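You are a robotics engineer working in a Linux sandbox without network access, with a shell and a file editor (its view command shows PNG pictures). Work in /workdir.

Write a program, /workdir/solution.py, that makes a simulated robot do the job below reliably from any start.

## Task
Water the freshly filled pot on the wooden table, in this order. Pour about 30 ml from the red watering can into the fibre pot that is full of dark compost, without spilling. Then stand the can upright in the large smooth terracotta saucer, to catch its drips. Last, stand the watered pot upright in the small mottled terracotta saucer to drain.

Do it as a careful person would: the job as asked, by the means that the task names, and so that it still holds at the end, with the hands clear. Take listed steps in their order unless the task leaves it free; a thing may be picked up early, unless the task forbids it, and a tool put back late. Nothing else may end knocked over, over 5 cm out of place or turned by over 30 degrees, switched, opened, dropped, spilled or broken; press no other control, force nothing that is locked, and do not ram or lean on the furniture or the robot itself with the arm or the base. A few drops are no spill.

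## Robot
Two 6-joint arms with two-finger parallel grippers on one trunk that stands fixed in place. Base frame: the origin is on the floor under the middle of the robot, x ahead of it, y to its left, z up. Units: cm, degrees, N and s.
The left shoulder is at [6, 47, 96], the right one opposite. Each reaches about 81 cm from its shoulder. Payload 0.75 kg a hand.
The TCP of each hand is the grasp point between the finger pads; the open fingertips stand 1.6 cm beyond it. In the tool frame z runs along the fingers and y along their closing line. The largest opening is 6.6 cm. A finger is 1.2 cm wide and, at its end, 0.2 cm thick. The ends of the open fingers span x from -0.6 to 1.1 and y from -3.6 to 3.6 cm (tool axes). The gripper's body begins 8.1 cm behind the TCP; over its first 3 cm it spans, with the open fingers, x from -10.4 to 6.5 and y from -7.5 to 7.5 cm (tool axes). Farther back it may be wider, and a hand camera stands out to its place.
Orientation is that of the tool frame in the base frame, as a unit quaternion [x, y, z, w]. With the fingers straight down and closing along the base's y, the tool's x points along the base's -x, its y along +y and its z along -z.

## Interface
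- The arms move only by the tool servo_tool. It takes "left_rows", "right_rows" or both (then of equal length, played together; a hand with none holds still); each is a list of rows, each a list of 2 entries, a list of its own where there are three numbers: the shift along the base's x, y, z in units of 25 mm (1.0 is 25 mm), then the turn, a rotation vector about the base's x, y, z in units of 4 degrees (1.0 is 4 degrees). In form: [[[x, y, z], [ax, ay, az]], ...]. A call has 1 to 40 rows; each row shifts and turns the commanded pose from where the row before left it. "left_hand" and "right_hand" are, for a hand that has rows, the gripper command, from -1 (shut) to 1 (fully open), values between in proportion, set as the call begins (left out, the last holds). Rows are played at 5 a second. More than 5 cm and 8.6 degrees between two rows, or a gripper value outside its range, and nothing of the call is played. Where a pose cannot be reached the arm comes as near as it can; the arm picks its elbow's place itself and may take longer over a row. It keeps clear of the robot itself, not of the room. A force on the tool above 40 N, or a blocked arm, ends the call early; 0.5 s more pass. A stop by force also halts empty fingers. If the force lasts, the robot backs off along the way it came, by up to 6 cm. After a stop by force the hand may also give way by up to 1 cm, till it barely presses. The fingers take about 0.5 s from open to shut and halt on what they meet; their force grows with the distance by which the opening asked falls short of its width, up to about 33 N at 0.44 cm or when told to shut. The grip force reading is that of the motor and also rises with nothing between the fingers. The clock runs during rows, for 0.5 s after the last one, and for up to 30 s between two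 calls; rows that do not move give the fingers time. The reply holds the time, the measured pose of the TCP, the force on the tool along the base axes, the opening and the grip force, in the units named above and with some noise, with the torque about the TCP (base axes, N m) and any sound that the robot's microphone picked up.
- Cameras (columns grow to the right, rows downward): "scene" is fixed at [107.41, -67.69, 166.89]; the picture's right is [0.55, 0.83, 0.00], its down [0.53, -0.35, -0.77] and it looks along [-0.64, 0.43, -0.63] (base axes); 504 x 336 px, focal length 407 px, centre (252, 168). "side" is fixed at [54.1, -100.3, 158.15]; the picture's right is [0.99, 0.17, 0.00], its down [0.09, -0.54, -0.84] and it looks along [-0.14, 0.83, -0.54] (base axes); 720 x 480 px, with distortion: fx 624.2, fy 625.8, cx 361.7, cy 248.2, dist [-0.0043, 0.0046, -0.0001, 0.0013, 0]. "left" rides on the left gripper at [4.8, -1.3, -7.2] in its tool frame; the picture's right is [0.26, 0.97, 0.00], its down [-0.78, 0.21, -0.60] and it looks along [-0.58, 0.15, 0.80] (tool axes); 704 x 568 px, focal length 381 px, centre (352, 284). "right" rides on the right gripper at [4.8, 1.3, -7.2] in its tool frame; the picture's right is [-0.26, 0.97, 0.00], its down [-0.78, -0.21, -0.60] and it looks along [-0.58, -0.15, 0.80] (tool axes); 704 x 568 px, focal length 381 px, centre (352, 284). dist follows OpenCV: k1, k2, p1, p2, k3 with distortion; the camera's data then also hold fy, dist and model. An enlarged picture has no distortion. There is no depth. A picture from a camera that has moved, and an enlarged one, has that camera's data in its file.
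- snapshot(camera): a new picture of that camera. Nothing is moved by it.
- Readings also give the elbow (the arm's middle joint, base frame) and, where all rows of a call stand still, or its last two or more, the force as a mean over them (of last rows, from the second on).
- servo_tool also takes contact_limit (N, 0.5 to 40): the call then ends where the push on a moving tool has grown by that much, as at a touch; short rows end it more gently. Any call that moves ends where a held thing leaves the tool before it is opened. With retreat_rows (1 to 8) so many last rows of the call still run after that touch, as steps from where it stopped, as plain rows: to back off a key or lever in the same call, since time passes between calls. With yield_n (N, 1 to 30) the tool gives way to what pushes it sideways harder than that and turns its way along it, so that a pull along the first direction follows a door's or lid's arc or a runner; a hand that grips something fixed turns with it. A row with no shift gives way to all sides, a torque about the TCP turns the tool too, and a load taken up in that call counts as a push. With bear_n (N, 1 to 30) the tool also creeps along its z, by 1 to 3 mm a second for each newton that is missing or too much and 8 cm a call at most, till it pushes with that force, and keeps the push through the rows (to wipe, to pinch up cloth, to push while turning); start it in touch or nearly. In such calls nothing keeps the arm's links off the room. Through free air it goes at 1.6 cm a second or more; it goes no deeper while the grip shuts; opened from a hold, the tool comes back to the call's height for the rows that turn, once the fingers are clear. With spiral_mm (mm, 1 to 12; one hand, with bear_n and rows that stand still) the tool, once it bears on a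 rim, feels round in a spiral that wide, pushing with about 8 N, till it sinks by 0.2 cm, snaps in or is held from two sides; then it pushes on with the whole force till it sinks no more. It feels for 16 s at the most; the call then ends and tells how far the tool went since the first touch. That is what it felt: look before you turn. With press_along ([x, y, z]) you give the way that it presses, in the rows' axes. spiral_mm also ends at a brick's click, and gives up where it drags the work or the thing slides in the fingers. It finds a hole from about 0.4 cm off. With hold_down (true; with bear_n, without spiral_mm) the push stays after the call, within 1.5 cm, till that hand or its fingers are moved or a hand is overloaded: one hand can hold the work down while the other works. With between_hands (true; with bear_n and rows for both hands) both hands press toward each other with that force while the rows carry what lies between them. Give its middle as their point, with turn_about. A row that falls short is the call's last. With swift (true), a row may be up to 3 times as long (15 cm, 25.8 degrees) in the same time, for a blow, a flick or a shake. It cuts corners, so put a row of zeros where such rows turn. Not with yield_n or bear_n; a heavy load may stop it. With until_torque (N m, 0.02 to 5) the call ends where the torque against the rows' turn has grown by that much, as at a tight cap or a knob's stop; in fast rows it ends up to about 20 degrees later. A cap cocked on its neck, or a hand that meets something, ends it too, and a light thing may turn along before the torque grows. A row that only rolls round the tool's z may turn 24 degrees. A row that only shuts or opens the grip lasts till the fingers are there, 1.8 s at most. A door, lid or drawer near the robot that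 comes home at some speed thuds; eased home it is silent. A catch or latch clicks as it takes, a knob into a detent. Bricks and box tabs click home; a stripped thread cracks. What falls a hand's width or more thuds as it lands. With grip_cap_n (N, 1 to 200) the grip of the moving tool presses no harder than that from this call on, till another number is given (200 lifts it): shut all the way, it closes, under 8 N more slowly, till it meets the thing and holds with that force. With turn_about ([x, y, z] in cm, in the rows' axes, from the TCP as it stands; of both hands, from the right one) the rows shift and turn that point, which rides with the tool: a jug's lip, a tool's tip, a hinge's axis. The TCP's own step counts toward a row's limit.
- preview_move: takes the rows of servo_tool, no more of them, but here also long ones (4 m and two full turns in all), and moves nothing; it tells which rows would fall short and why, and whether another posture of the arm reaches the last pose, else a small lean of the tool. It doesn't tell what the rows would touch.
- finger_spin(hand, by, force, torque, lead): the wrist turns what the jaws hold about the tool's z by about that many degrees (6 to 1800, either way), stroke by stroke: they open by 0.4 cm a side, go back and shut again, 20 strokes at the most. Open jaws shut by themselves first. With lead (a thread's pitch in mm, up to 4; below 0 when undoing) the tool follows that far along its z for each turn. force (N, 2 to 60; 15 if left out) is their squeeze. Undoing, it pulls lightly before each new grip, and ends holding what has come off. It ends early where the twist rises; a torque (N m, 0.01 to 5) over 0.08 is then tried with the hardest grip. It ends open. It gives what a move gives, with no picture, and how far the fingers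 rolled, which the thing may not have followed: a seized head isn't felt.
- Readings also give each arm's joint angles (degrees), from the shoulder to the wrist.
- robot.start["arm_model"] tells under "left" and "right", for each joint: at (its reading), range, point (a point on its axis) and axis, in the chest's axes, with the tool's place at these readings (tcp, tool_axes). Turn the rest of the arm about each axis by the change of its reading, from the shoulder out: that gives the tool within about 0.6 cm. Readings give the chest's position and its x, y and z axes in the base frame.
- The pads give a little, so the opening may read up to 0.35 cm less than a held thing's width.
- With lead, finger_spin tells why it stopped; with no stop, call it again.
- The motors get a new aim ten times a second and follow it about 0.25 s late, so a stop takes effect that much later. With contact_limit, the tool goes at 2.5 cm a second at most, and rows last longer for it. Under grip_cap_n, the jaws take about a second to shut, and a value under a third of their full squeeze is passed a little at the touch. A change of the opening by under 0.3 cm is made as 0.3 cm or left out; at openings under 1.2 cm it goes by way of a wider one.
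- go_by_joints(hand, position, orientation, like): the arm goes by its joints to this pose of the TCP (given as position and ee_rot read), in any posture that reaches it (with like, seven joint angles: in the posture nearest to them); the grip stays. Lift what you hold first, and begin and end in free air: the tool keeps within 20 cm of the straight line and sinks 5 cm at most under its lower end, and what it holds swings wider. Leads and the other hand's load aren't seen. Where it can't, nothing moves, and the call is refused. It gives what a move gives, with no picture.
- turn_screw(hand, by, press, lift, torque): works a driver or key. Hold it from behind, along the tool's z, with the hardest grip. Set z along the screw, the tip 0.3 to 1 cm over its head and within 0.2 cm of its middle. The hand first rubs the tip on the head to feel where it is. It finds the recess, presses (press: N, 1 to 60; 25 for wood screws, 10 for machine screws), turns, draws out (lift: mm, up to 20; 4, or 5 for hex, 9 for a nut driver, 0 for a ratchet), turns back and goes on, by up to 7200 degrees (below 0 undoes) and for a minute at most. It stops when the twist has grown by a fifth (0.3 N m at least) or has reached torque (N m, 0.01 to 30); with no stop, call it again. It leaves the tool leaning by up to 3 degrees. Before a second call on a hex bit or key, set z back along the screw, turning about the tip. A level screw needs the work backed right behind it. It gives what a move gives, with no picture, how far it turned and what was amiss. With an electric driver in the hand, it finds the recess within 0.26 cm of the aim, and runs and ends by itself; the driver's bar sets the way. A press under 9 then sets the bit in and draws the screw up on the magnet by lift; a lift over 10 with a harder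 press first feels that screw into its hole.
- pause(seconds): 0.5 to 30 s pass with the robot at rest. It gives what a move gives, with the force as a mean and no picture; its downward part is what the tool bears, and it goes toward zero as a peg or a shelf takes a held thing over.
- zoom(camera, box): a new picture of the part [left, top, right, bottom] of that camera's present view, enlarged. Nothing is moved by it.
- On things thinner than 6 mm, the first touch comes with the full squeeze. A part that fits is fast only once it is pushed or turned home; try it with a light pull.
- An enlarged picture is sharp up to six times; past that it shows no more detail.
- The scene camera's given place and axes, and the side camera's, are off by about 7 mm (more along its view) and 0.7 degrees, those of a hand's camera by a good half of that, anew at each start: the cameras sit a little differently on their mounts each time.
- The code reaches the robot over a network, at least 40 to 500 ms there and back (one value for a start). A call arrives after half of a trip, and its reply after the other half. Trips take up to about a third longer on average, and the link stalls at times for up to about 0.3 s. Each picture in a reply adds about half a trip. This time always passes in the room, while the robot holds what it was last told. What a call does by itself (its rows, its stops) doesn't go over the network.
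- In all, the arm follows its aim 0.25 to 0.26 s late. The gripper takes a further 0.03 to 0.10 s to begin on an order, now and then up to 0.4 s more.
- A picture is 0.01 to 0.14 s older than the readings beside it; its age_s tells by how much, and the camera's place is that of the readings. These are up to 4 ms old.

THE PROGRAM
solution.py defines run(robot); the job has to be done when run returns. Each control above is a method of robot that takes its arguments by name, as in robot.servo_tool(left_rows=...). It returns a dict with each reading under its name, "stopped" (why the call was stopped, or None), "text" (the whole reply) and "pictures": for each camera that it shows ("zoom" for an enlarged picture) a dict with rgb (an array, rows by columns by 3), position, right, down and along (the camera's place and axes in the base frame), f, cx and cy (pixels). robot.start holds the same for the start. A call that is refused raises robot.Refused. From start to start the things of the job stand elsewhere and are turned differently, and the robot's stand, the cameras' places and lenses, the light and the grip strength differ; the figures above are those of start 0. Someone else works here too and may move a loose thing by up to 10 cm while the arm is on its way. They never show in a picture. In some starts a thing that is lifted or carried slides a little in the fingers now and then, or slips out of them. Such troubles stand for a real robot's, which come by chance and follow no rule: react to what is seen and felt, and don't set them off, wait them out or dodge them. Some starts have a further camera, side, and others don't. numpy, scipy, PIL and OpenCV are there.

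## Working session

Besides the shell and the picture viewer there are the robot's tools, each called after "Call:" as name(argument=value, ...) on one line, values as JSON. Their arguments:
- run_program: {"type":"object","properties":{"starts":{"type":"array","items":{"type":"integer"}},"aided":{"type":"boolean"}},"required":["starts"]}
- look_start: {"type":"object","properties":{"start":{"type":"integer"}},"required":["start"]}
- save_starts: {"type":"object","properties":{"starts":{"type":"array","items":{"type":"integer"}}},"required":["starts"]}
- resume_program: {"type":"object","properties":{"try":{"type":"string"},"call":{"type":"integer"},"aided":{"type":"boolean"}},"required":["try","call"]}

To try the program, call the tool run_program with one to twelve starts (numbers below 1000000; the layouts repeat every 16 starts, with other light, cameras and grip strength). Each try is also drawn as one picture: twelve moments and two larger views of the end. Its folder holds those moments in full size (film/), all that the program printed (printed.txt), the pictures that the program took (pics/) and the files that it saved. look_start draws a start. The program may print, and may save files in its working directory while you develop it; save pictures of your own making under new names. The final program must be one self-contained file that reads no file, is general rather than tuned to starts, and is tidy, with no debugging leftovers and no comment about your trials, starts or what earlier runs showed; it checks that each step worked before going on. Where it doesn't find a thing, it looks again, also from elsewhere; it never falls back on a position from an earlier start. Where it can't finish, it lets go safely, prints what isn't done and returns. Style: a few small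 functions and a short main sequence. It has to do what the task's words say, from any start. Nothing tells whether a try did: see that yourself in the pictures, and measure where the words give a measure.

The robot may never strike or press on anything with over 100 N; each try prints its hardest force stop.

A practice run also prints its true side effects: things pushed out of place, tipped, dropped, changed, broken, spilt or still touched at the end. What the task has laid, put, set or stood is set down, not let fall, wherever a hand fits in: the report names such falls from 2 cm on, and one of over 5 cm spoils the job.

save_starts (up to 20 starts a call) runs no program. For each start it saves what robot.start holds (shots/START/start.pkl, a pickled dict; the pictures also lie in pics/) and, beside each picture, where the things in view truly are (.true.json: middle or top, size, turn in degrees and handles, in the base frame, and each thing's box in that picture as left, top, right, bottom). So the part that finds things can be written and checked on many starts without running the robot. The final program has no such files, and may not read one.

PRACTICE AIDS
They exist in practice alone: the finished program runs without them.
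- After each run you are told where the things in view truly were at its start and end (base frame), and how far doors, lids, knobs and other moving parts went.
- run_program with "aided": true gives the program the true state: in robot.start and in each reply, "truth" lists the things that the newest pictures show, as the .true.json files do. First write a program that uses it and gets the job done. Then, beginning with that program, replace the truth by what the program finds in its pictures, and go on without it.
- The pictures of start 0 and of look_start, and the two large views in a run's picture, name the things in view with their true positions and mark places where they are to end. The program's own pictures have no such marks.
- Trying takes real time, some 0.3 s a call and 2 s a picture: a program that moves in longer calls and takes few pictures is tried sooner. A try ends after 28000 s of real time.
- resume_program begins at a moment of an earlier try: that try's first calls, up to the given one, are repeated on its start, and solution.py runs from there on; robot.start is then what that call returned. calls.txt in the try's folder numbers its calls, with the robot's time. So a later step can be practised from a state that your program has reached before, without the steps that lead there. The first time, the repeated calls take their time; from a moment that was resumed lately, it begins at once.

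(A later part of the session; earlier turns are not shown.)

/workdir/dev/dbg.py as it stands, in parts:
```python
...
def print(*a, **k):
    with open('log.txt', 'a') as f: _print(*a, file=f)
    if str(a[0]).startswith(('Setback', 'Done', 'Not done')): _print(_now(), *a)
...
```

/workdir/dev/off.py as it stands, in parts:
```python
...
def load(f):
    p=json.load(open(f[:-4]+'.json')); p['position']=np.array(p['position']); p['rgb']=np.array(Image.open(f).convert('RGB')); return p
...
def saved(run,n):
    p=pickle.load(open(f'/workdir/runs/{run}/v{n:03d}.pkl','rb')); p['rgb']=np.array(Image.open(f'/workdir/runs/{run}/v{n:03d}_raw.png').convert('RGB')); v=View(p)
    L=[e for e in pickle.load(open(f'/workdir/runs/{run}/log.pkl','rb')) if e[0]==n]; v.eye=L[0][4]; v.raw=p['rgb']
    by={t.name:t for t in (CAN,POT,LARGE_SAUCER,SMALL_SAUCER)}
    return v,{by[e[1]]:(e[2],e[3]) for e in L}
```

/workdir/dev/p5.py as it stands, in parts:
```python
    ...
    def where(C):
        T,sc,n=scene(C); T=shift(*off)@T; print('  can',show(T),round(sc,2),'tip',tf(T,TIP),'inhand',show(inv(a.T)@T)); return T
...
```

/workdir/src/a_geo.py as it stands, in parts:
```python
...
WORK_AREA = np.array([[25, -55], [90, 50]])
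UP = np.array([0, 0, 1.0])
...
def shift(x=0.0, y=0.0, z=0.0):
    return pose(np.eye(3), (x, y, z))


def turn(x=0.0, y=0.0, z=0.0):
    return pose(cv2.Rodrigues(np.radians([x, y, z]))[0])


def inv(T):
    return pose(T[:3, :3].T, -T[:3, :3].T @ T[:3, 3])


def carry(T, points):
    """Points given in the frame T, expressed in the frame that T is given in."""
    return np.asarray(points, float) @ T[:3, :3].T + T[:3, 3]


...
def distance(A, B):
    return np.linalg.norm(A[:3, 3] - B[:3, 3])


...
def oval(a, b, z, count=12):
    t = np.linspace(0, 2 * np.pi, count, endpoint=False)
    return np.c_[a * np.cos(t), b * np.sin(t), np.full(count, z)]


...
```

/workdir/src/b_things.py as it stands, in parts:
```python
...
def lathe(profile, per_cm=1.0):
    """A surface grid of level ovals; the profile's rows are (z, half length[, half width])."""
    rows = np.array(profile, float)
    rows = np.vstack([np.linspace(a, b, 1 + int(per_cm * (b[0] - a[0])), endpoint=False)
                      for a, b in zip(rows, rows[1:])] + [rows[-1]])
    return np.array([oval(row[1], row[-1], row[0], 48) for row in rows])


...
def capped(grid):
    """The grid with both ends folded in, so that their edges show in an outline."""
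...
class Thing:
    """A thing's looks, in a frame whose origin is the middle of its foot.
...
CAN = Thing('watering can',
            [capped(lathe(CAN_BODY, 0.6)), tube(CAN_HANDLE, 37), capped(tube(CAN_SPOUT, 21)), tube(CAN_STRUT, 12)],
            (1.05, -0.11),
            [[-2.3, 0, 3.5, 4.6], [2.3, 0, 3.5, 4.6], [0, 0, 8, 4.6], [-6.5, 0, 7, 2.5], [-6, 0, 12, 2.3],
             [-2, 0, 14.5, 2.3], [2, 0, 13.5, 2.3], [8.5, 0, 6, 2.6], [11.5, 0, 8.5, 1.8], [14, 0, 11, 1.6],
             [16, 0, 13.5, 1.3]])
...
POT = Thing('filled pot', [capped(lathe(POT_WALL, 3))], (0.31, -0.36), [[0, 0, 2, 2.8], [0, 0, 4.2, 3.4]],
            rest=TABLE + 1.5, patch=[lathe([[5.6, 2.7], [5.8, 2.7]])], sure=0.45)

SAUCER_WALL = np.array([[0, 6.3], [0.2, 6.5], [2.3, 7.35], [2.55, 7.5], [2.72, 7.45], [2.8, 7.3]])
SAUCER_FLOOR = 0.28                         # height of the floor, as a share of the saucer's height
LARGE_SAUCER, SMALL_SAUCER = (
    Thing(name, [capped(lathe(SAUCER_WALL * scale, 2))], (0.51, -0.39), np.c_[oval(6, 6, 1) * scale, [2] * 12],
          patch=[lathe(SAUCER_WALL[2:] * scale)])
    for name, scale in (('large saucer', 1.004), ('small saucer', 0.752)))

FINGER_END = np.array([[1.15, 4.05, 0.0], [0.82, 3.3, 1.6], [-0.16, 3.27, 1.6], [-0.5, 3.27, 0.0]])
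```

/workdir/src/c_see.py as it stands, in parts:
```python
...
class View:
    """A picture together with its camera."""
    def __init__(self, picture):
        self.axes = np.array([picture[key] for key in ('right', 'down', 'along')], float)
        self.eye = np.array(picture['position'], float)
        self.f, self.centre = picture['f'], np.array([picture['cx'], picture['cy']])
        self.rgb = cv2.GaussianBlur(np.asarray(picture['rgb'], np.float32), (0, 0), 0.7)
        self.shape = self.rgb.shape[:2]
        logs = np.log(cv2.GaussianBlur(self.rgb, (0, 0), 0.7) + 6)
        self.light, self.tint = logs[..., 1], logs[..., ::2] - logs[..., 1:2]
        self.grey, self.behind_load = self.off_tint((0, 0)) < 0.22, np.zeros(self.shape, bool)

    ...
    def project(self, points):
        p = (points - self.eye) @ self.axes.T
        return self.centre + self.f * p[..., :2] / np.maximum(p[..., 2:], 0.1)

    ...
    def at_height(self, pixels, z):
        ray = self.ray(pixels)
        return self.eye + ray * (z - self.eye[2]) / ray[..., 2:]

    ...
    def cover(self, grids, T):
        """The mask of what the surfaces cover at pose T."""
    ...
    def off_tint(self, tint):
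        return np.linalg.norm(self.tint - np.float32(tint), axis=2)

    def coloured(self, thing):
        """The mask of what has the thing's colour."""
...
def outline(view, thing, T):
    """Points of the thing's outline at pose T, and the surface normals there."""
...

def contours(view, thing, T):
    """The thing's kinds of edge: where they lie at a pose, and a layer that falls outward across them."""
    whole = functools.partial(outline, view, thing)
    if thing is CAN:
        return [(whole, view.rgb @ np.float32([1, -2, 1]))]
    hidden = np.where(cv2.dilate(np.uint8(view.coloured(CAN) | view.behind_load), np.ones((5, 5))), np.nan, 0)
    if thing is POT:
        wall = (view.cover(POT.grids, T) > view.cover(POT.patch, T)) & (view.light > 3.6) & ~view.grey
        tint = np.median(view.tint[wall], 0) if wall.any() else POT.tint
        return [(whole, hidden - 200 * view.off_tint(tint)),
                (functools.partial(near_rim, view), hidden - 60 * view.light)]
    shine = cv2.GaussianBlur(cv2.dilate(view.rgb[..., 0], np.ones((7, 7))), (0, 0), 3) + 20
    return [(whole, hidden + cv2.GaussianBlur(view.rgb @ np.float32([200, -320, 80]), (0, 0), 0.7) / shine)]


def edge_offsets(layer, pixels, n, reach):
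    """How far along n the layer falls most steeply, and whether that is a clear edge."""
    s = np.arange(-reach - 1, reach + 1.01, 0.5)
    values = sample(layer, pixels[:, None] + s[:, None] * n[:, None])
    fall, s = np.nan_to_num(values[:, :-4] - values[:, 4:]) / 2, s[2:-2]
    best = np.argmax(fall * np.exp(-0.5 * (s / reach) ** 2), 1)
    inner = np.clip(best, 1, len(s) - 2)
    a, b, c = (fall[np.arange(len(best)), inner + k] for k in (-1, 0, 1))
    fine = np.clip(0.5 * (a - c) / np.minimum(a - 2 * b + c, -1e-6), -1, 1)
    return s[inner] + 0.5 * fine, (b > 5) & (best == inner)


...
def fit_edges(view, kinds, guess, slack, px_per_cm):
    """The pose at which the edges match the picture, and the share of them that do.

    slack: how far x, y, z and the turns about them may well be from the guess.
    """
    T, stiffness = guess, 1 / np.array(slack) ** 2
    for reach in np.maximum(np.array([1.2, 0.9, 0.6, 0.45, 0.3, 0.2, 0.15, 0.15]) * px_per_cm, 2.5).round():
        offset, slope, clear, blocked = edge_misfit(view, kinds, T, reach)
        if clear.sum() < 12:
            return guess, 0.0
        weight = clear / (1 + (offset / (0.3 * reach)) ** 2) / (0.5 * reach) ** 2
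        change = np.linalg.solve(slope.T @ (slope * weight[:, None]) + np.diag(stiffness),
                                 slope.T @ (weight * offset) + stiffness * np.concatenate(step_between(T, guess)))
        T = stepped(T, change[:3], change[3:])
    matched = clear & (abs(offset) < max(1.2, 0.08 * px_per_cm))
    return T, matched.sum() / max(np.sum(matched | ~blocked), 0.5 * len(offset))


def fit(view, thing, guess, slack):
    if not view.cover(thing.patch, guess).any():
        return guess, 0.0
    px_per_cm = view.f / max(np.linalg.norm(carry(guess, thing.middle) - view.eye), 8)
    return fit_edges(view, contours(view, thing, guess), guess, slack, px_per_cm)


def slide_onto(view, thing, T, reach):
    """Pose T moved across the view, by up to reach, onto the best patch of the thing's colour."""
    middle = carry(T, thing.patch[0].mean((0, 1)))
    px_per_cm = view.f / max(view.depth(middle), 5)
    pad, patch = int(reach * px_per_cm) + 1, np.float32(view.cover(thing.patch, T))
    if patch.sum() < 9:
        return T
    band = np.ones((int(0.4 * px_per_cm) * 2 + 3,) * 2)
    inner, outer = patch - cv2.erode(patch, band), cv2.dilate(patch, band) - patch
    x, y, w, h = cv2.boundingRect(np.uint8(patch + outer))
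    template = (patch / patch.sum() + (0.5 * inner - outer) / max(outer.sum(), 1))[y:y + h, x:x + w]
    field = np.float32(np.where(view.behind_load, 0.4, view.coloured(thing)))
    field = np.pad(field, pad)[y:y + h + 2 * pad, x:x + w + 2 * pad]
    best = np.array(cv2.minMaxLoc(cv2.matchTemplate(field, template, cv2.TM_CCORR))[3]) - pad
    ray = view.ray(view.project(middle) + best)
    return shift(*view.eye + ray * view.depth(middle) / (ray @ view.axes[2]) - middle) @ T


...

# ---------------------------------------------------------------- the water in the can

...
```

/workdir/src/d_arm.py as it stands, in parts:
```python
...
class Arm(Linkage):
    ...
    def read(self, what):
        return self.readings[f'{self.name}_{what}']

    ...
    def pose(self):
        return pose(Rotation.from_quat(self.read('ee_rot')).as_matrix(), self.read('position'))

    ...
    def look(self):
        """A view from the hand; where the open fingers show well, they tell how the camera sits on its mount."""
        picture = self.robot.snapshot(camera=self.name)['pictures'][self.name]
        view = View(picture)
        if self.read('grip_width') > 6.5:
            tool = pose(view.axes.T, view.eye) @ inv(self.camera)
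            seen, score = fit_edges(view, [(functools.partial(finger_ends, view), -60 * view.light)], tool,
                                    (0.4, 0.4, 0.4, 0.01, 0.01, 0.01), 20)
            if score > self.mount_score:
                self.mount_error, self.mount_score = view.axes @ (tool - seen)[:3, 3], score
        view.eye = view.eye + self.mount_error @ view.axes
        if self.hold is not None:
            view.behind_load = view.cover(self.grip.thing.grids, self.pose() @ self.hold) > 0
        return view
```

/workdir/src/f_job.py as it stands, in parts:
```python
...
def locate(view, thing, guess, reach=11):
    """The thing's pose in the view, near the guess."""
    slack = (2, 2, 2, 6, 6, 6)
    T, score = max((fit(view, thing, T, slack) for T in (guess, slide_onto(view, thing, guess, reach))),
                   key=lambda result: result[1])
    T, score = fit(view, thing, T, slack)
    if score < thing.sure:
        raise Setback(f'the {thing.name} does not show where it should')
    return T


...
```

View /workdir/my/a.png

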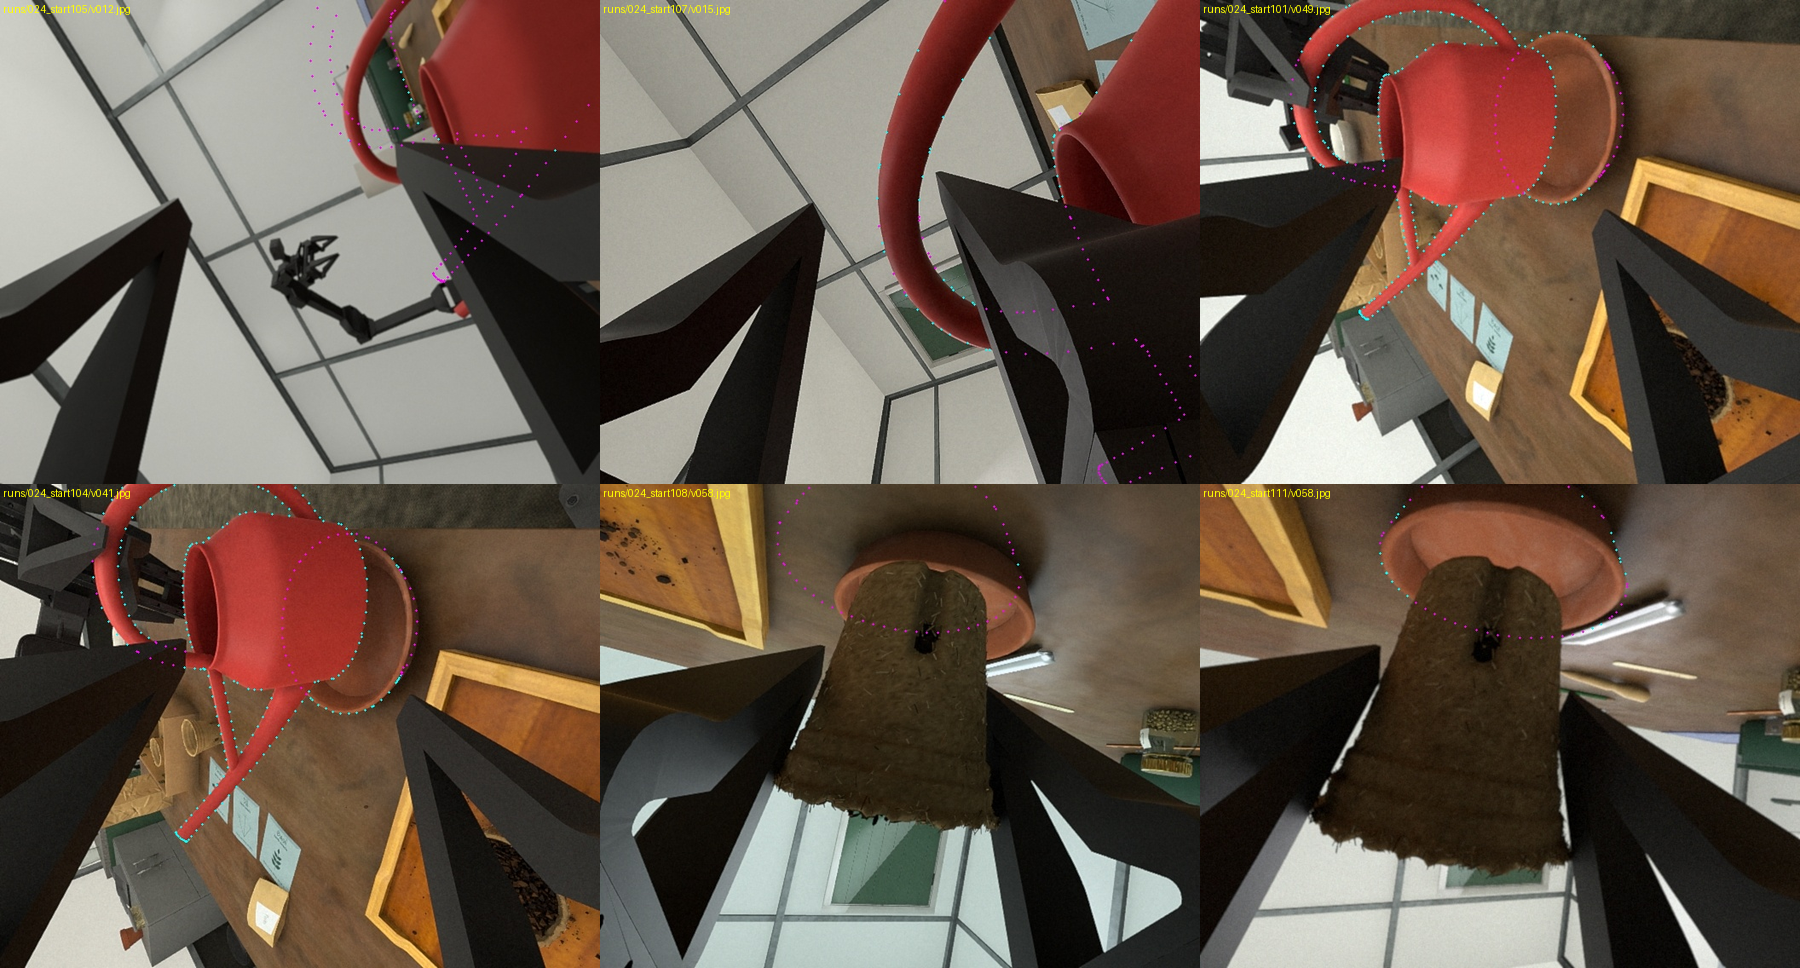

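```bash
cd /workdir && cat > dev/t22.py <<'EOF'
exec(open('/workdir/dev/off.py').read())
st=pickle.load(open('shots/3/start.pkl','rb'))
CAM={}
for n in ('left','right'):
    v=View(st['pictures'][n]); T=pose(Rotation.from_quat(st[n+'_ee_rot']).as_matrix(),st[n+'_position']); CAM[n]=inv(T)@pose(v.axes.T,v.eye)
pickle.dump(CAM,open('dev/cam.pkl','wb'))
FINGER=np.array([[[-0.4,-0.15,1.8],[1.0,-0.15,1.8],[1.0,0.3,1.8],[-0.4,0.3,1.8]],[[-2.0,-0.15,-5],[2.6,-0.15,-5],[2.6,3.4,-5],[-2.0,3.4,-5]]])
ims=[]
for run,n,side,w in [('024_start105',12,'right',6.6),('024_start107',15,'right',3.8),('024_start101',49,'left',6.6),('024_start104',41,'left',6.6),('024_start108',58,'left',5.0),('024_start107',12,'right',6.6)]:
    v,d=saved(run,n); tool=pose(v.axes.T,v.eye)@inv(CAM[side])
    m=v.cover([(FINGER+[0,w/2,0])*[1,s,1] for s in (1,-1)],tool); im=v.raw[...,::-1].copy()
    cv2.drawContours(im,cv2.findContours(m,cv2.RETR_LIST,cv2.CHAIN_APPROX_NONE)[0],-1,(0,255,0),1); ims.append(cv2.resize(im,None,fx=.8,fy=.8))
cv2.imwrite('my/a.png',np.vstack([np.hstack(ims[:3]),np.hstack(ims[3:])]))
EOF
python3 dev/t22.py
```

```text
(no output)
```

View /workdir/my/a.png

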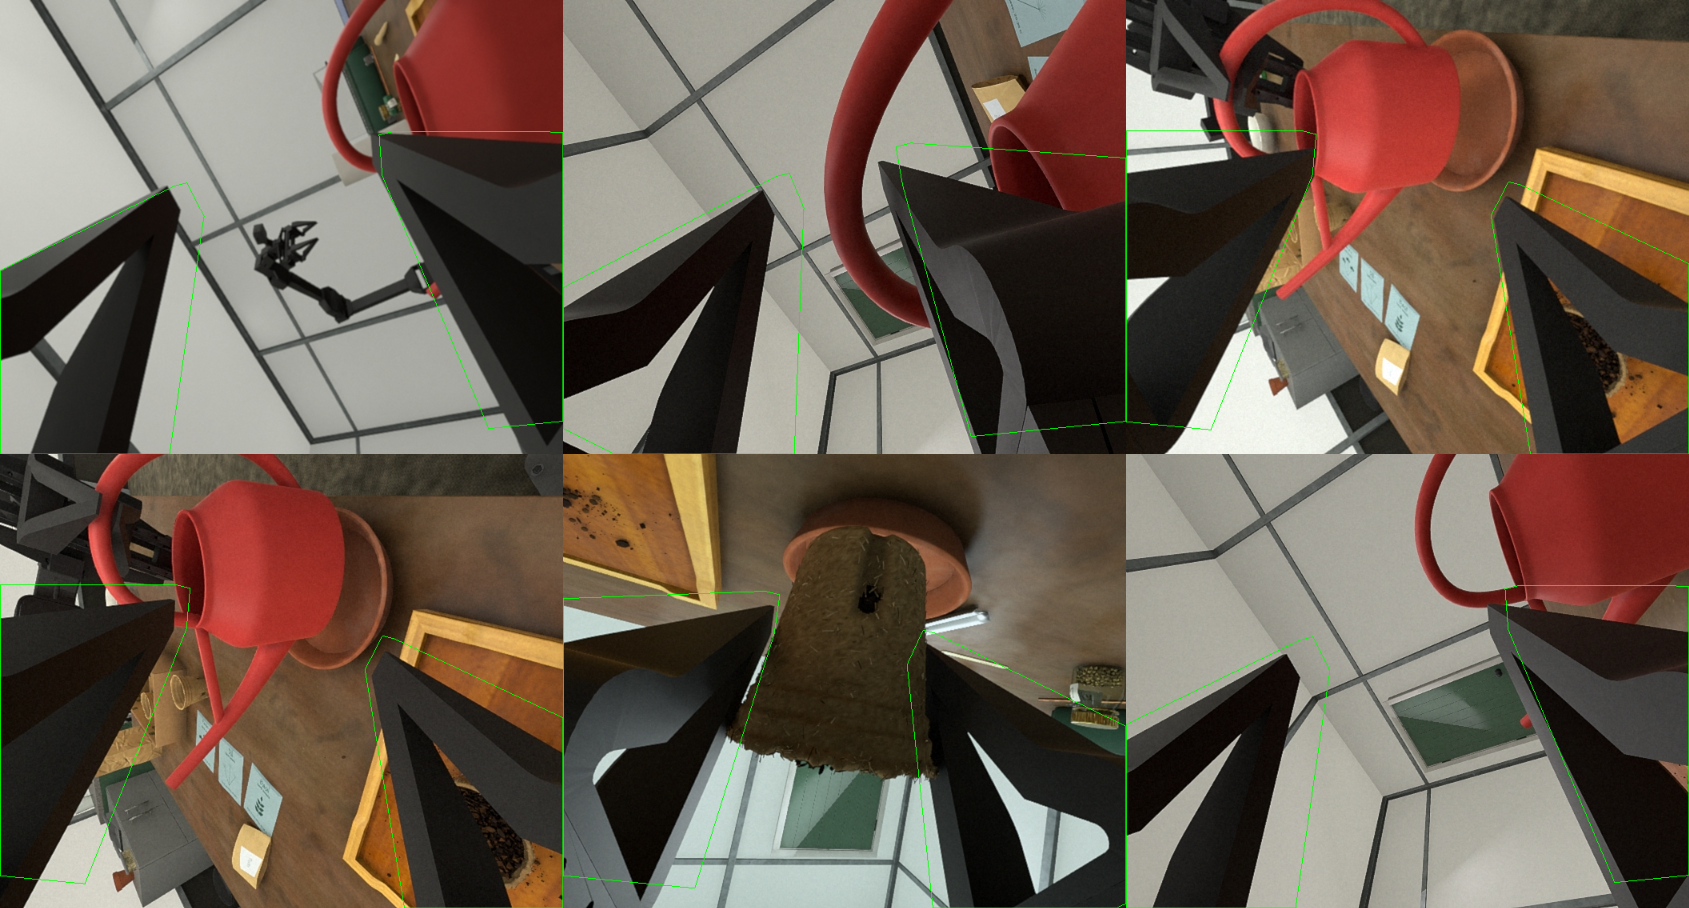

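```bash
cd /workdir && cp -r src /tmp/src_024 && python3 - <<'EOF'
def sub(f,a,b):
    s=open(f).read(); assert s.count(a)==1,(f,a,s.count(a)); open(f,'w').write(s.replace(a,b))
sub('src/c_see.py',"self.grey, self.behind_load = self.off_tint((0, 0)) < 0.22, np.zeros(self.shape, bool)","self.grey, self.hidden = self.off_tint((0, 0)) < 0.22, np.zeros(self.shape, bool)")
s=open('src/c_see.py').read()
a=s.index('def contours('); b=s.index('def edge_offsets(')
s=s[:a]+'''def contours(view, thing, T):
    """The thing's kinds of edge: where they lie at a pose, and a layer that falls outward across them."""
    whole = functools.partial(outline, view, thing)
    hidden = view.hidden if thing is CAN else view.hidden | view.coloured(CAN)
    blind = np.where(cv2.dilate(np.uint8(hidden), np.ones((5, 5))), np.nan, 0)
    if thing is CAN:
        return [(whole, blind + view.rgb @ np.float32([1, -2, 1]))]
    if thing is POT:
        wall = (view.cover(POT.grids, T) > view.cover(POT.patch, T)) & (view.light > 3.6) & ~view.grey & ~hidden
        tint = np.median(view.tint[wall], 0) if wall.any() else POT.tint
        return [(whole, blind - 200 * view.off_tint(tint)), (functools.partial(near_rim, view), blind - 60 * view.light)]
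    shine = cv2.GaussianBlur(cv2.dilate(view.rgb[..., 0], np.ones((7, 7))), (0, 0), 3) + 20
    return [(whole, blind + cv2.GaussianBlur(view.rgb @ np.float32([200, -320, 80]), (0, 0), 0.7) / shine)]


'''+s[b:]
a=s.index('def slide_onto('); b=s.index('# ---------------------------------------------------------------- the water')
s=s[:a]+'''def slide_onto(view, thing, T, reach, rise):
    """Pose T shifted, by up to reach on the level and rise in height, till the thing's colour fills it
    and does not spill over; and how well it then does, up to 1."""
    points, outward = outline(view, thing, T)
    inside = carry(T, np.concatenate([grid.reshape(-1, 3) for grid in thing.patch]))
    outside = points + 0.6 * outward
    if thing is not POT:
        inside = np.vstack([inside[::len(inside) // len(points) + 1], points - 0.3 * outward])
    inside, outside = (p[::len(p) // 120 + 1] for p in (inside, outside))
    field = np.pad(np.where(view.hidden, 0, 2.0 * view.coloured(thing) - 1), 1)

    def colour(points):
        pixels = np.clip(view.project(points) + 1, 0, np.array(field.shape[::-1]) - 1).astype(int)
        return field[pixels[..., 1], pixels[..., 0]].mean(1)
    best = np.zeros(3)
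    for step, span in ((1, reach), (0.33, 1)):
        level, height = (np.arange(-int(limit / step), int(limit / step) + 1) * step for limit in (span, min(span, rise)))
        shifts = best + np.stack(np.meshgrid(level, level, height), -1).reshape(-1, 3)
        scores = 0.6 * colour(inside + shifts[:, None]) - 0.4 * colour(outside + shifts[:, None])
        best = shifts[np.argmax(scores - 0.008 * np.linalg.norm(shifts * [1, 1, 2], axis=1))]
    return shift(*best) @ T, scores.max()


def guesses(view, thing):
    """Poses on the table at which the thing may stand, the likeliest first."""
    mask, found = np.uint8(view.coloured(thing) & ~view.hidden), []
    _, _, stats, centres = cv2.connectedComponentsWithStats(cv2.morphologyEx(mask, cv2.MORPH_OPEN, np.ones((3, 3))))
    height = thing.patch[0][..., 2].mean()
    for area, centre in zip(stats[1:, 4], centres[1:]):
        place = view.at_height(centre, thing.rest + height) - height * UP
        if view.depth(place) < 8 or np.any(place[:2] < WORK_AREA[0]) or np.any(place[:2] > WORK_AREA[1]):
            continue
        if 0.2 < area / max(view.cover(thing.patch, shift(*place)).sum(), 100) < 3:
            found += [slide_onto(view, thing, shift(*place) @ turn(z=angle), 0.3 * thing.size[0], 0)
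                      for angle in (range(0, 360, 15) if thing is CAN else [0])]
    return [T for T, score in sorted(found, key=lambda item: -item[1])[:3] if score > 0.25]


'''+s[b:]
s=s.replace("0.5 * len(offset))","0.4 * len(offset))")
open('src/c_see.py','w').write(s)
sub('src/b_things.py',"""FINGER_END = np.array(""","""FINGER = np.array([[[x, y, z] for x in xs for y in (0, depth)]     # sections; y counts from its inner face
                   for xs, depth, z in (((-0.25, 0.9), 0.15, 1.7), ((-2.3, 2.2), 3.1, -5.5))])
FINGER_END = np.array(""")
sub('src/d_arm.py',"""        if self.hold is not None:
            view.behind_load = view.cover(self.grip.thing.grids, self.pose() @ self.hold) > 0
""","""        fingers = [(FINGER + [0, self.read('grip_width') / 2, 0]) * [1, side, 1] for side in (1, -1)]
        load = [] if self.hold is None else [carry(self.hold, grid) for grid in self.grip.thing.grids]
        view.hidden = view.cover(fingers + load, self.pose()) > 0
""")
sub('src/f_job.py',"slide_onto(view, thing, guess, reach))","slide_onto(view, thing, guess, reach, 3)[0])")
sub('src/b_things.py',"patch=[lathe([[5.6, 2.7], [5.8, 2.7]])]","patch=[lathe([[5.6, 2.5], [5.7, 1.6], [5.8, 0.7]])]")
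sub('src/b_things.py',"""    Thing(name, [capped(lathe(SAUCER_WALL * scale, 2))], (0.51, -0.39), np.c_[oval(6, 6, 1) * scale, [2] * 12],
          patch=[lathe(SAUCER_WALL[2:] * scale)])
""","""    Thing(name, [capped(lathe(SAUCER_WALL[SW0:] * scale, 2))], (0.51, -0.39), np.c_[oval(6, 6, 1) * scale, [2] * 12],
          patch=[lathe(np.array([[2.5, 7], [2.55, 5], [2.6, 2.5]]) * scale)])
""")
sub('src/b_things.py',"SAUCER_FLOOR = 0.28 ","import os; SW0 = int(os.environ.get('SW0', 2))\nSAUCER_FLOOR = 0.28 ")
EOF
cat >> dev/off.py <<'EOF'
CAMS=pickle.load(open('/workdir/dev/cam.pkl','rb'))
BY={t.name:t for t in (CAN,POT,LARGE_SAUCER,SMALL_SAUCER)}
def saved2(run,n):
    v,d=saved(run,n); p=pickle.load(open(f'/workdir/runs/{run}/v{n:03d}.pkl','rb'))
    import os
    if os.path.exists(f'/workdir/runs/{run}/v{n:03d}_hid.png'):
        v.hidden=cv2.imread(f'/workdir/runs/{run}/v{n:03d}_hid.png',0)>0
    elif abs(v.f-381)<25 and v.shape==(568,704):
        best=None
        for side in CAMS:
            tool=pose(v.axes.T,np.array(p['position']))@inv(CAMS[side])
            for w in (6.6,3.8,5.0):
                if (w==5.0)!=(list(d)==[SMALL_SAUCER]): continue
                g=[(FINGER+[0,w/2,0])*[1,s,1] for s in (1,-1)]; m=v.cover(g,tool)>0; band=(cv2.dilate(np.uint8(m),np.ones((25,25)))>0); inn=m&~(cv2.erode(np.uint8(m),np.ones((25,25)))>0)
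                sc=v.light[band&~m].mean()-v.light[inn].mean()
                if w==5.0: m=v.cover(g+[carry(inv(shift(-.2,0,3.6)@turn(y=132)),POT.grids[0])],tool)>0
                if best is None or sc>best[0]: best=(sc,m)
        v.hidden=best[1]
    return v,d
def views(pattern):
    import os
    for r in sorted(glob.glob('/workdir/runs/'+pattern)):
        run=os.path.basename(r)
        for n in sorted({e[0] for e in pickle.load(open(r+'/log.pkl','rb'))}): yield run,n,[e[1] for e in pickle.load(open(r+'/log.pkl','rb')) if e[0]==n]
EOF
cat > dev/t23.py <<'EOF'
exec(open('/workdir/dev/off.py').read())
names=sys.argv[2].split(','); res=[]
for run,n,th in views(sys.argv[1]):
    if not any(k in t for t in th for k in names): continue
    v,d=saved2(run,n)
    for thing,(g,T0) in d.items():
        if not any(k in thing.name for k in names): continue
        S,s0=slide_onto(v,thing,g,11,3); sl=(2,2,2,6,6,6)
        r=[fit(v,thing,T,sl) for T in (g,S)]; T,sc=fit(v,thing,max(r,key=lambda x:x[1])[0],sl)
        res.append((run,n,thing.name,T,sc,r[1][1],distance(S,T),s0,T0,len(th)))
pickle.dump(res,open(sys.argv[3],'wb'))
EOF
time (SW0=0 OMP_NUM_THREADS=1 python3 dev/t23.py '024*' saucer /tmp/r0.pkl & SW0=2 OMP_NUM_THREADS=1 python3 dev/t23.py '024*' saucer /tmp/r2.pkl; wait)
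python3 - <<'EOF'
exec(open('/workdir/dev/off.py').read())
for a,b in zip(*(pickle.load(open(f'/tmp/r{k}.pkl','rb')) for k in (0,2))):
    print(a[0][-3:],a[1],a[2][:5],'| whole %.2f %.2f sl %.1f'%a[4:7],a[3][:3,3].round(1),a[3][:2,2].round(2),'| rim %.2f %.2f sl %.1f'%b[4:7],(b[3]-a[3])[:3,3].round(1),b[3][:2,2].round(2))
EOF
```

```text
100 40 large | whole 0.67 0.67 sl 0.7 [ 42.6 -19.4  84.5] [-0.04  0.01] | rim 0.48 0.58 sl 0.6 [ 0.1 -0.2 -0.1] [-0.07  0.09]
100 41 large | whole 0.75 0.71 sl 0.4 [ 42.7 -19.4  84.4] [-0.04 -0.02] | rim 0.50 0.50 sl 0.3 [ 0.1 -0.1 -0.1] [-0.06  0.06]
100 42 large | whole 0.66 0.66 sl 0.5 [ 42.7 -19.4  84.4] [-0.04 -0.02] | rim 0.53 0.50 sl 0.3 [ 0.1 -0.2 -0.2] [-0.07  0.07]
100 43 large | whole 0.62 0.62 sl 0.0 [ 42.7 -19.4  84.4] [-0.04 -0.03] | rim 0.50 0.53 sl 0.5 [ 0.2 -0.3 -0.3] [-0.07  0.07]
100 55 small | whole 0.87 0.87 sl 1.0 [61.  25.  85.9] [-0.04 -0.07] | rim 0.58 0.58 sl 0.3 [0.1 0.  0. ] [-0.04 -0.07]
100 56 small | whole 0.78 0.78 sl 0.8 [60.9 25.  85.9] [-0.03 -0.06] | rim 0.79 0.79 sl 0.7 [ 0.1  0.  -0. ] [-0.03 -0.07]
100 57 small | whole 0.73 0.75 sl 0.5 [61.1 25.2 86.1] [-0.05 -0.07] | rim 0.70 0.70 sl 0.5 [ 0.1  0.  -0. ] [-0.04 -0.08]
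101 49 large | whole 0.48 0.44 sl 0.4 [ 41.5 -12.8  82.9] [-0.01 -0.03] | rim 0.69 0.69 sl 0.5 [-0.   0.1  0. ] [-0.   -0.05]
101 53 large | whole 0.70 0.70 sl 1.4 [ 42.6 -11.8  82.5] [-0.02 -0.05] | rim 0.73 0.73 sl 0.7 [-0.  0.  0.] [-0.02 -0.06]
101 54 large | whole 0.78 0.78 sl 0.1 [ 42.5 -11.8  82.4] [-0.02 -0.06] | rim 0.68 0.71 sl 0.5 [-0.  0.  0.] [-0.02 -0.06]
101 55 large | whole 0.71 0.69 sl 0.4 [ 42.6 -11.8  82.4] [-0.02 -0.05] | rim 0.74 0.74 sl 0.7 [-0.   0.1  0.1] [-0.01 -0.07]
101 56 large | whole 0.59 0.59 sl 0.4 [ 42.6 -11.8  82.3] [-0.02 -0.05] | rim 0.70 0.70 sl 1.3 [-0.   0.   0.1] [-0.01 -0.06]
101 57 large | whole 0.61 0.61 sl 0.3 [ 42.6 -11.8  82.4] [-0.03 -0.05] | rim 0.67 0.67 sl 0.4 [-0.  0.  0.] [-0.02 -0.06]
101 67 small | whole 0.83 0.83 sl 0.6 [56.3 24.3 85.5] [-0.03 -0.08] | rim 0.84 0.84 sl 0.2 [0. 0. 0.] [-0.03 -0.09]
101 68 small | whole 0.81 0.75 sl 0.9 [56.4 24.3 85.7] [-0.05 -0.09] | rim 0.68 0.68 sl 1.3 [0.1 0.  0. ] [-0.04 -0.09]
101 69 small | whole 0.73 0.73 sl 0.6 [56.5 24.6 85.8] [-0.04 -0.08] | rim 0.69 0.69 sl 1.1 [ 0. -0.  0.] [-0.03 -0.08]
102 40 large | whole 0.94 0.94 sl 0.9 [ 45.3 -32.   84.7] [0.08 0.01] | rim 0.62 0.57 sl 0.6 [ 0.1 -0.2 -0. ] [0.08 0.  ]
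102 41 large | whole 0.96 0.96 sl 1.0 [ 45.2 -32.   84.6] [0.08 0.01] | rim 0.63 0.45 sl 0.5 [ 0.1 -0.1 -0. ] [0.08 0.  ]
102 42 large | whole 0.98 0.98 sl 0.3 [ 45.2 -32.   84.6] [0.08 0.01] | rim 0.63 0.65 sl 2.2 [ 0.3 -1.7 -0.9] [0.04 0.24]
102 43 large | whole 0.98 0.98 sl 0.9 [ 45.3 -32.1  84.6] [0.08 0.01] | rim 0.60 0.60 sl 0.4 [ 0.1 -0.2 -0. ] [0.08 0.01]
102 54 small | whole 0.93 0.90 sl 1.0 [64.8 21.2 83.8] [ 0.04 -0.  ] | rim 0.41 0.45 sl 0.8 [-0.7 -0.2 -0.2] [ 0.01 -0.11]
102 55 small | whole 0.89 0.58 sl 7.0 [64.9 20.9 84.2] [0.01 0.03] | rim 0.69 0.69 sl 0.3 [0.1 0.  0. ] [0.01 0.03]
102 56 small | whole 0.71 0.68 sl 0.5 [64.5 21.  84.1] [0.02 0.04] | rim 0.69 0.69 sl 0.5 [ 0. -0. -0.] [0.03 0.04]
103 41 large | whole 0.75 0.74 sl 0.8 [ 41.9 -17.4  85. ] [0.02 0.02] | rim 0.51 0.45 sl 0.3 [ 0.4 -0.5 -0.6] [-0.05  0.12]
103 42 large | whole 0.75 0.73 sl 0.1 [ 41.9 -17.4  84.9] [0.01 0.02] | rim 0.65 0.55 sl 0.6 [-0.   0.   0.1] [0.02 0.01]
103 43 large | whole 0.79 0.77 sl 0.3 [ 41.9 -17.4  84.9] [0.01 0.02] | rim 0.55 0.55 sl 0.3 [ 0.2 -0.1 -0.3] [-0.06  0.08]
103 44 large | whole 0.82 0.82 sl 0.3 [ 41.9 -17.4  84.9] [0.01 0.02] | rim 0.70 0.70 sl 0.2 [-0.1  0.1  0.1] [0.03 0.  ]
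103 55 small | whole 0.86 0.84 sl 0.9 [61.7 30.8 84.9] [-0.02  0.02] | rim 0.54 0.57 sl 0.2 [ 0.4  0.2 -0.2] [-0.17 -0.03]
103 56 small | whole 0.86 0.83 sl 1.0 [61.8 30.8 84.9] [-0.02  0.02] | rim 0.66 0.66 sl 0.6 [ 0.1  0.  -0. ] [-0.02  0.02]
103 57 small | whole 0.67 0.65 sl 0.3 [61.8 30.7 84.9] [-0.02  0.03] | rim 0.69 0.69 sl 0.3 [0. 0. 0.] [-0.01  0.03]
104 41 large | whole 0.56 0.53 sl 1.3 [39.6 -8.9 83.5] [-0.09 -0.02] | rim 0.71 0.71 sl 1.6 [-0.   0.1  0. ] [-0.09 -0.05]
104 69 large | whole 0.63 0.71 sl 1.8 [40.6 -8.9 84.8] [-0.12 -0.02] | rim 0.68 0.68 sl 1.3 [ 0.  -0.1  0. ] [-0.1  -0.02]
104 70 large | whole 0.73 0.73 sl 0.5 [40.6 -8.9 84.9] [-0.1  -0.02] | rim 0.69 0.69 sl 0.4 [-0.   0.   0.1] [-0.09 -0.03]
104 71 large | whole 0.59 0.61 sl 0.4 [40.7 -9.  84.8] [-0.12 -0.01] | rim 0.63 0.63 sl 0.4 [-0.1  0.1  0.1] [-0.09 -0.03]
104 72 large | whole 0.66 0.68 sl 0.7 [40.6 -8.9 84.8] [-0.1  -0.01] | rim 0.71 0.71 sl 0.4 [-0.1  0.1  0.1] [-0.09 -0.03]
104 83 small | whole 0.90 0.90 sl 0.9 [53.8 26.6 85.8] [-0.03 -0.04] | rim 0.81 0.81 sl 0.2 [0. 0. 0.] [-0.02 -0.04]
104 84 small | whole 0.97 0.95 sl 1.4 [53.9 26.6 85.9] [-0.04 -0.05] | rim 0.77 0.77 sl 0.6 [0. 0. 0.] [-0.03 -0.05]
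104 85 small | whole 0.72 0.72 sl 0.8 [54.1 26.7 86.2] [-0.03 -0.04] | rim 0.67 0.67 sl 0.4 [ 0.  0. -0.] [-0.02 -0.04]
106 39 large | whole 0.83 0.83 sl 1.1 [ 47.2 -20.   84. ] [0. 0.] | rim 0.59 0.65 sl 0.6 [ 0.2 -0.2 -0.3] [-0.06  0.09]
106 40 large | whole 0.80 0.82 sl 0.4 [ 47.1 -19.9  84.1] [0.01 0.  ] | rim 0.64 0.62 sl 1.0 [ 0.5 -0.8 -0.2] [-0.12  0.19]
106 41 large | whole 0.82 0.84 sl 0.3 [ 47.2 -20.   84. ] [-0.   -0.01] | rim 0.66 0.61 sl 1.0 [ 0.4 -0.8 -0.2] [-0.11  0.17]
106 42 large | whole 0.86 0.88 sl 0.4 [ 47.2 -19.9  84. ] [ 0.   -0.01] | rim 0.62 0.67 sl 1.3 [ 0.4 -0.7 -0.1] [-0.1   0.16]
106 53 small | whole 0.77 0.76 sl 0.4 [60.2 25.  84.9] [-0.01 -0.02] | rim 0.65 0.65 sl 0.1 [0.  0.  0.1] [ 0.   -0.03]
106 54 small | whole 0.74 0.68 sl 1.0 [60.2 25.  85. ] [-0.02 -0.03] | rim 0.67 0.64 sl 0.6 [0.1 0.  0. ] [-0.01 -0.03]
106 55 small | whole 0.70 0.70 sl 0.7 [60.2 25.2 84.9] [-0.01 -0.02] | rim 0.68 0.68 sl 0.2 [0. 0. 0.] [ 0.   -0.02]
108 44 large | whole 0.69 0.69 sl 1.3 [ 43.5 -17.9  83.8] [ 0.   -0.03] | rim 0.58 0.53 sl 0.2 [-0.1  0.  -0.1] [-0.05  0.04]
108 45 large | whole 0.72 0.70 sl 1.2 [ 43.5 -17.9  83.8] [-0.   -0.02] | rim 0.62 0.57 sl 0.3 [ 0.2 -0.1 -0.3] [-0.06  0.04]
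108 46 large | whole 0.73 0.73 sl 1.1 [ 43.5 -17.9  83.8] [ 0.   -0.03] | rim 0.68 0.62 sl 0.3 [ 0.  -0.  -0.1] [-0.04  0.02]
108 47 large | whole 0.70 0.66 sl 0.5 [ 43.5 -17.9  83.8] [ 0.   -0.02] | rim 0.72 0.69 sl 0.6 [-0.   0.   0.1] [ 0.02 -0.03]
108 58 small | whole 0.72 0.89 sl 0.3 [54.9 25.8 85.5] [-0.04 -0.07] | rim 0.42 0.44 sl 0.5 [ 0.4  0.2 -0. ] [-0.15 -0.12]
108 61 small | whole 0.64 0.66 sl 0.2 [54.9 25.7 85.5] [-0.06 -0.07] | rim 0.48 0.53 sl 0.2 [ 0.2  0.1 -0. ] [-0.09 -0.08]
108 62 small | whole 0.91 0.91 sl 1.3 [55.1 25.6 85.6] [-0.04 -0.04] | rim 0.68 0.68 sl 1.0 [0. 0. 0.] [-0.02 -0.04]
108 63 small | whole 0.76 0.71 sl 1.0 [54.8 25.9 85.4] [-0.02 -0.04] | rim 0.74 0.74 sl 0.6 [0. 0. 0.] [-0.01 -0.04]
109 43 large | whole 0.83 0.85 sl 0.5 [ 47.9 -23.7  85.3] [0.06 0.1 ] | rim 0.67 0.67 sl 0.4 [ 0.  -0.1  0. ] [0.07 0.09]
109 44 large | whole 0.80 0.78 sl 0.9 [ 48.  -23.7  85.3] [0.05 0.1 ] | rim 0.66 0.69 sl 0.8 [ 0.1 -0.1 -0.2] [-0.01  0.17]
109 45 large | whole 0.78 0.78 sl 0.5 [ 48.  -23.7  85.3] [0.06 0.1 ] | rim 0.62 0.64 sl 0.5 [ 0.2 -0.3 -0.4] [-0.03  0.17]
109 46 large | whole 0.82 0.84 sl 0.5 [ 48.  -23.7  85.3] [0.05 0.1 ] | rim 0.65 0.70 sl 0.2 [ 0.1 -0.1 -0.2] [-0.03  0.16]
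109 47 large | whole 0.82 0.82 sl 0.3 [ 48.  -23.7  85.3] [0.06 0.1 ] | rim 0.69 0.69 sl 0.2 [-0.   0.   0.1] [0.07 0.08]
109 58 small | whole 0.78 0.73 sl 0.8 [59.4 23.4 84.1] [-0.01  0.09] | rim 0.66 0.66 sl 0.8 [0.1 0.  0. ] [0.   0.09]
109 59 small | whole 0.90 0.60 sl 4.3 [59.5 23.6 84.2] [-0.    0.09] | rim 0.55 0.55 sl 1.2 [0.1 0.  0. ] [-0.    0.08]
109 60 small | whole 0.66 0.66 sl 0.2 [59.3 23.  84.1] [-0.01  0.09] | rim 0.70 0.70 sl 0.2 [ 0.1  0.  -0. ] [0.01 0.1 ]
110 41 large | whole 0.98 0.98 sl 1.5 [ 45.7 -30.1  83.7] [ 0.   -0.02] | rim 0.59 0.62 sl 1.1 [ 0.4 -1.9 -1. ] [-0.05  0.21]
110 42 large | whole 1.00 1.00 sl 1.5 [ 45.7 -30.1  83.7] [ 0.   -0.02] | rim 0.62 0.69 sl 1.8 [ 0.3 -1.8 -0.9] [-0.04  0.21]
110 43 large | whole 0.94 0.94 sl 0.6 [ 45.7 -30.2  83.6] [ 0.   -0.02] | rim 0.67 0.64 sl 1.7 [ 0.2 -1.6 -0.4] [-0.03  0.26]
110 44 large | whole 0.98 0.98 sl 0.6 [ 45.7 -30.2  83.6] [ 0.   -0.02] | rim 0.61 0.67 sl 0.9 [ 0.3 -0.8 -0.6] [-0.04  0.15]
110 54 small | whole 0.86 0.89 sl 0.2 [61.7 19.1 85.2] [-0.04  0.02] | rim 0.70 0.70 sl 0.4 [ 0.2 -0.1 -0.2] [-0.05  0.03]
110 55 small | whole 0.89 0.89 sl 0.8 [61.6 19.1 85.4] [-0.04 -0.01] | rim 0.57 0.62 sl 0.5 [0. 0. 0.] [-0.03 -0.01]
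110 56 small | whole 0.77 0.77 sl 0.9 [61.7 19.1 85.5] [-0.04 -0.  ] | rim 0.65 0.65 sl 1.0 [ 0. -0.  0.] [-0.03 -0.01]
111 43 large | whole 0.85 0.85 sl 0.7 [ 39.  -27.9  85.9] [0.03 0.05] | rim 0.59 0.66 sl 0.9 [ 0.3 -0.6 -0.5] [-0.02  0.16]
111 44 large | whole 0.85 0.81 sl 1.2 [ 39.2 -27.8  85.6] [0.01 0.02] | rim 0.61 0.55 sl 0.5 [ 0.5 -0.8 -1.1] [-0.05  0.1 ]
111 45 large | whole 0.80 0.83 sl 1.1 [ 39.  -27.6  85.9] [0.04 0.03] | rim 0.71 0.68 sl 0.5 [-0.1  0.2 -0. ] [0.03 0.09]
111 46 large | whole 0.89 0.89 sl 0.8 [ 39.  -27.7  85.9] [0.05 0.04] | rim 0.69 0.66 sl 1.1 [-0.1  0.  -0.2] [0.  0.1]
111 47 large | whole 0.81 0.81 sl 1.3 [ 39.  -27.6  85.9] [0.03 0.04] | rim 0.64 0.61 sl 0.4 [ 0.  -0.1 -0.1] [0.01 0.09]
111 48 large | whole 0.87 0.87 sl 1.1 [ 39.  -27.6  85.8] [0.06 0.03] | rim 0.62 0.65 sl 0.8 [-0.  -0.1 -0.2] [0.   0.11]
111 57 small | whole 0.71 0.67 sl 0.6 [55.2 24.  85.3] [-0.04 -0.06] | rim 0.71 0.71 sl 1.1 [-0. -0.  0.] [-0.03 -0.06]
111 58 small | whole 0.54 0.56 sl 1.1 [55.1 24.1 85.1] [ 0.   -0.01] | rim 0.39 0.46 sl 0.8 [ 0.3  0.1 -0.1] [-0.06 -0.03]
111 61 small | whole 0.83 0.69 sl 1.2 [55.  23.6 85.5] [ 0.02 -0.09] | rim 0.77 0.69 sl 1.7 [ 0.1  0.1 -0. ] [ 0.02 -0.08]
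111 62 small | whole 0.55 0.57 sl 0.7 [55.  24.  85.2] [-0.   -0.02] | rim 0.44 0.35 sl 0.9 [ 0.2  0.1 -0. ] [-0.01 -0.02]
111 63 small | whole 0.68 0.70 sl 1.1 [55.1 23.9 84.8] [0.01 0.04] | rim 0.68 0.68 sl 1.1 [ 0. -0.  0.] [0.02 0.04]
real	0m20.472s
user	0m36.277s
sys	0m1.888s
```

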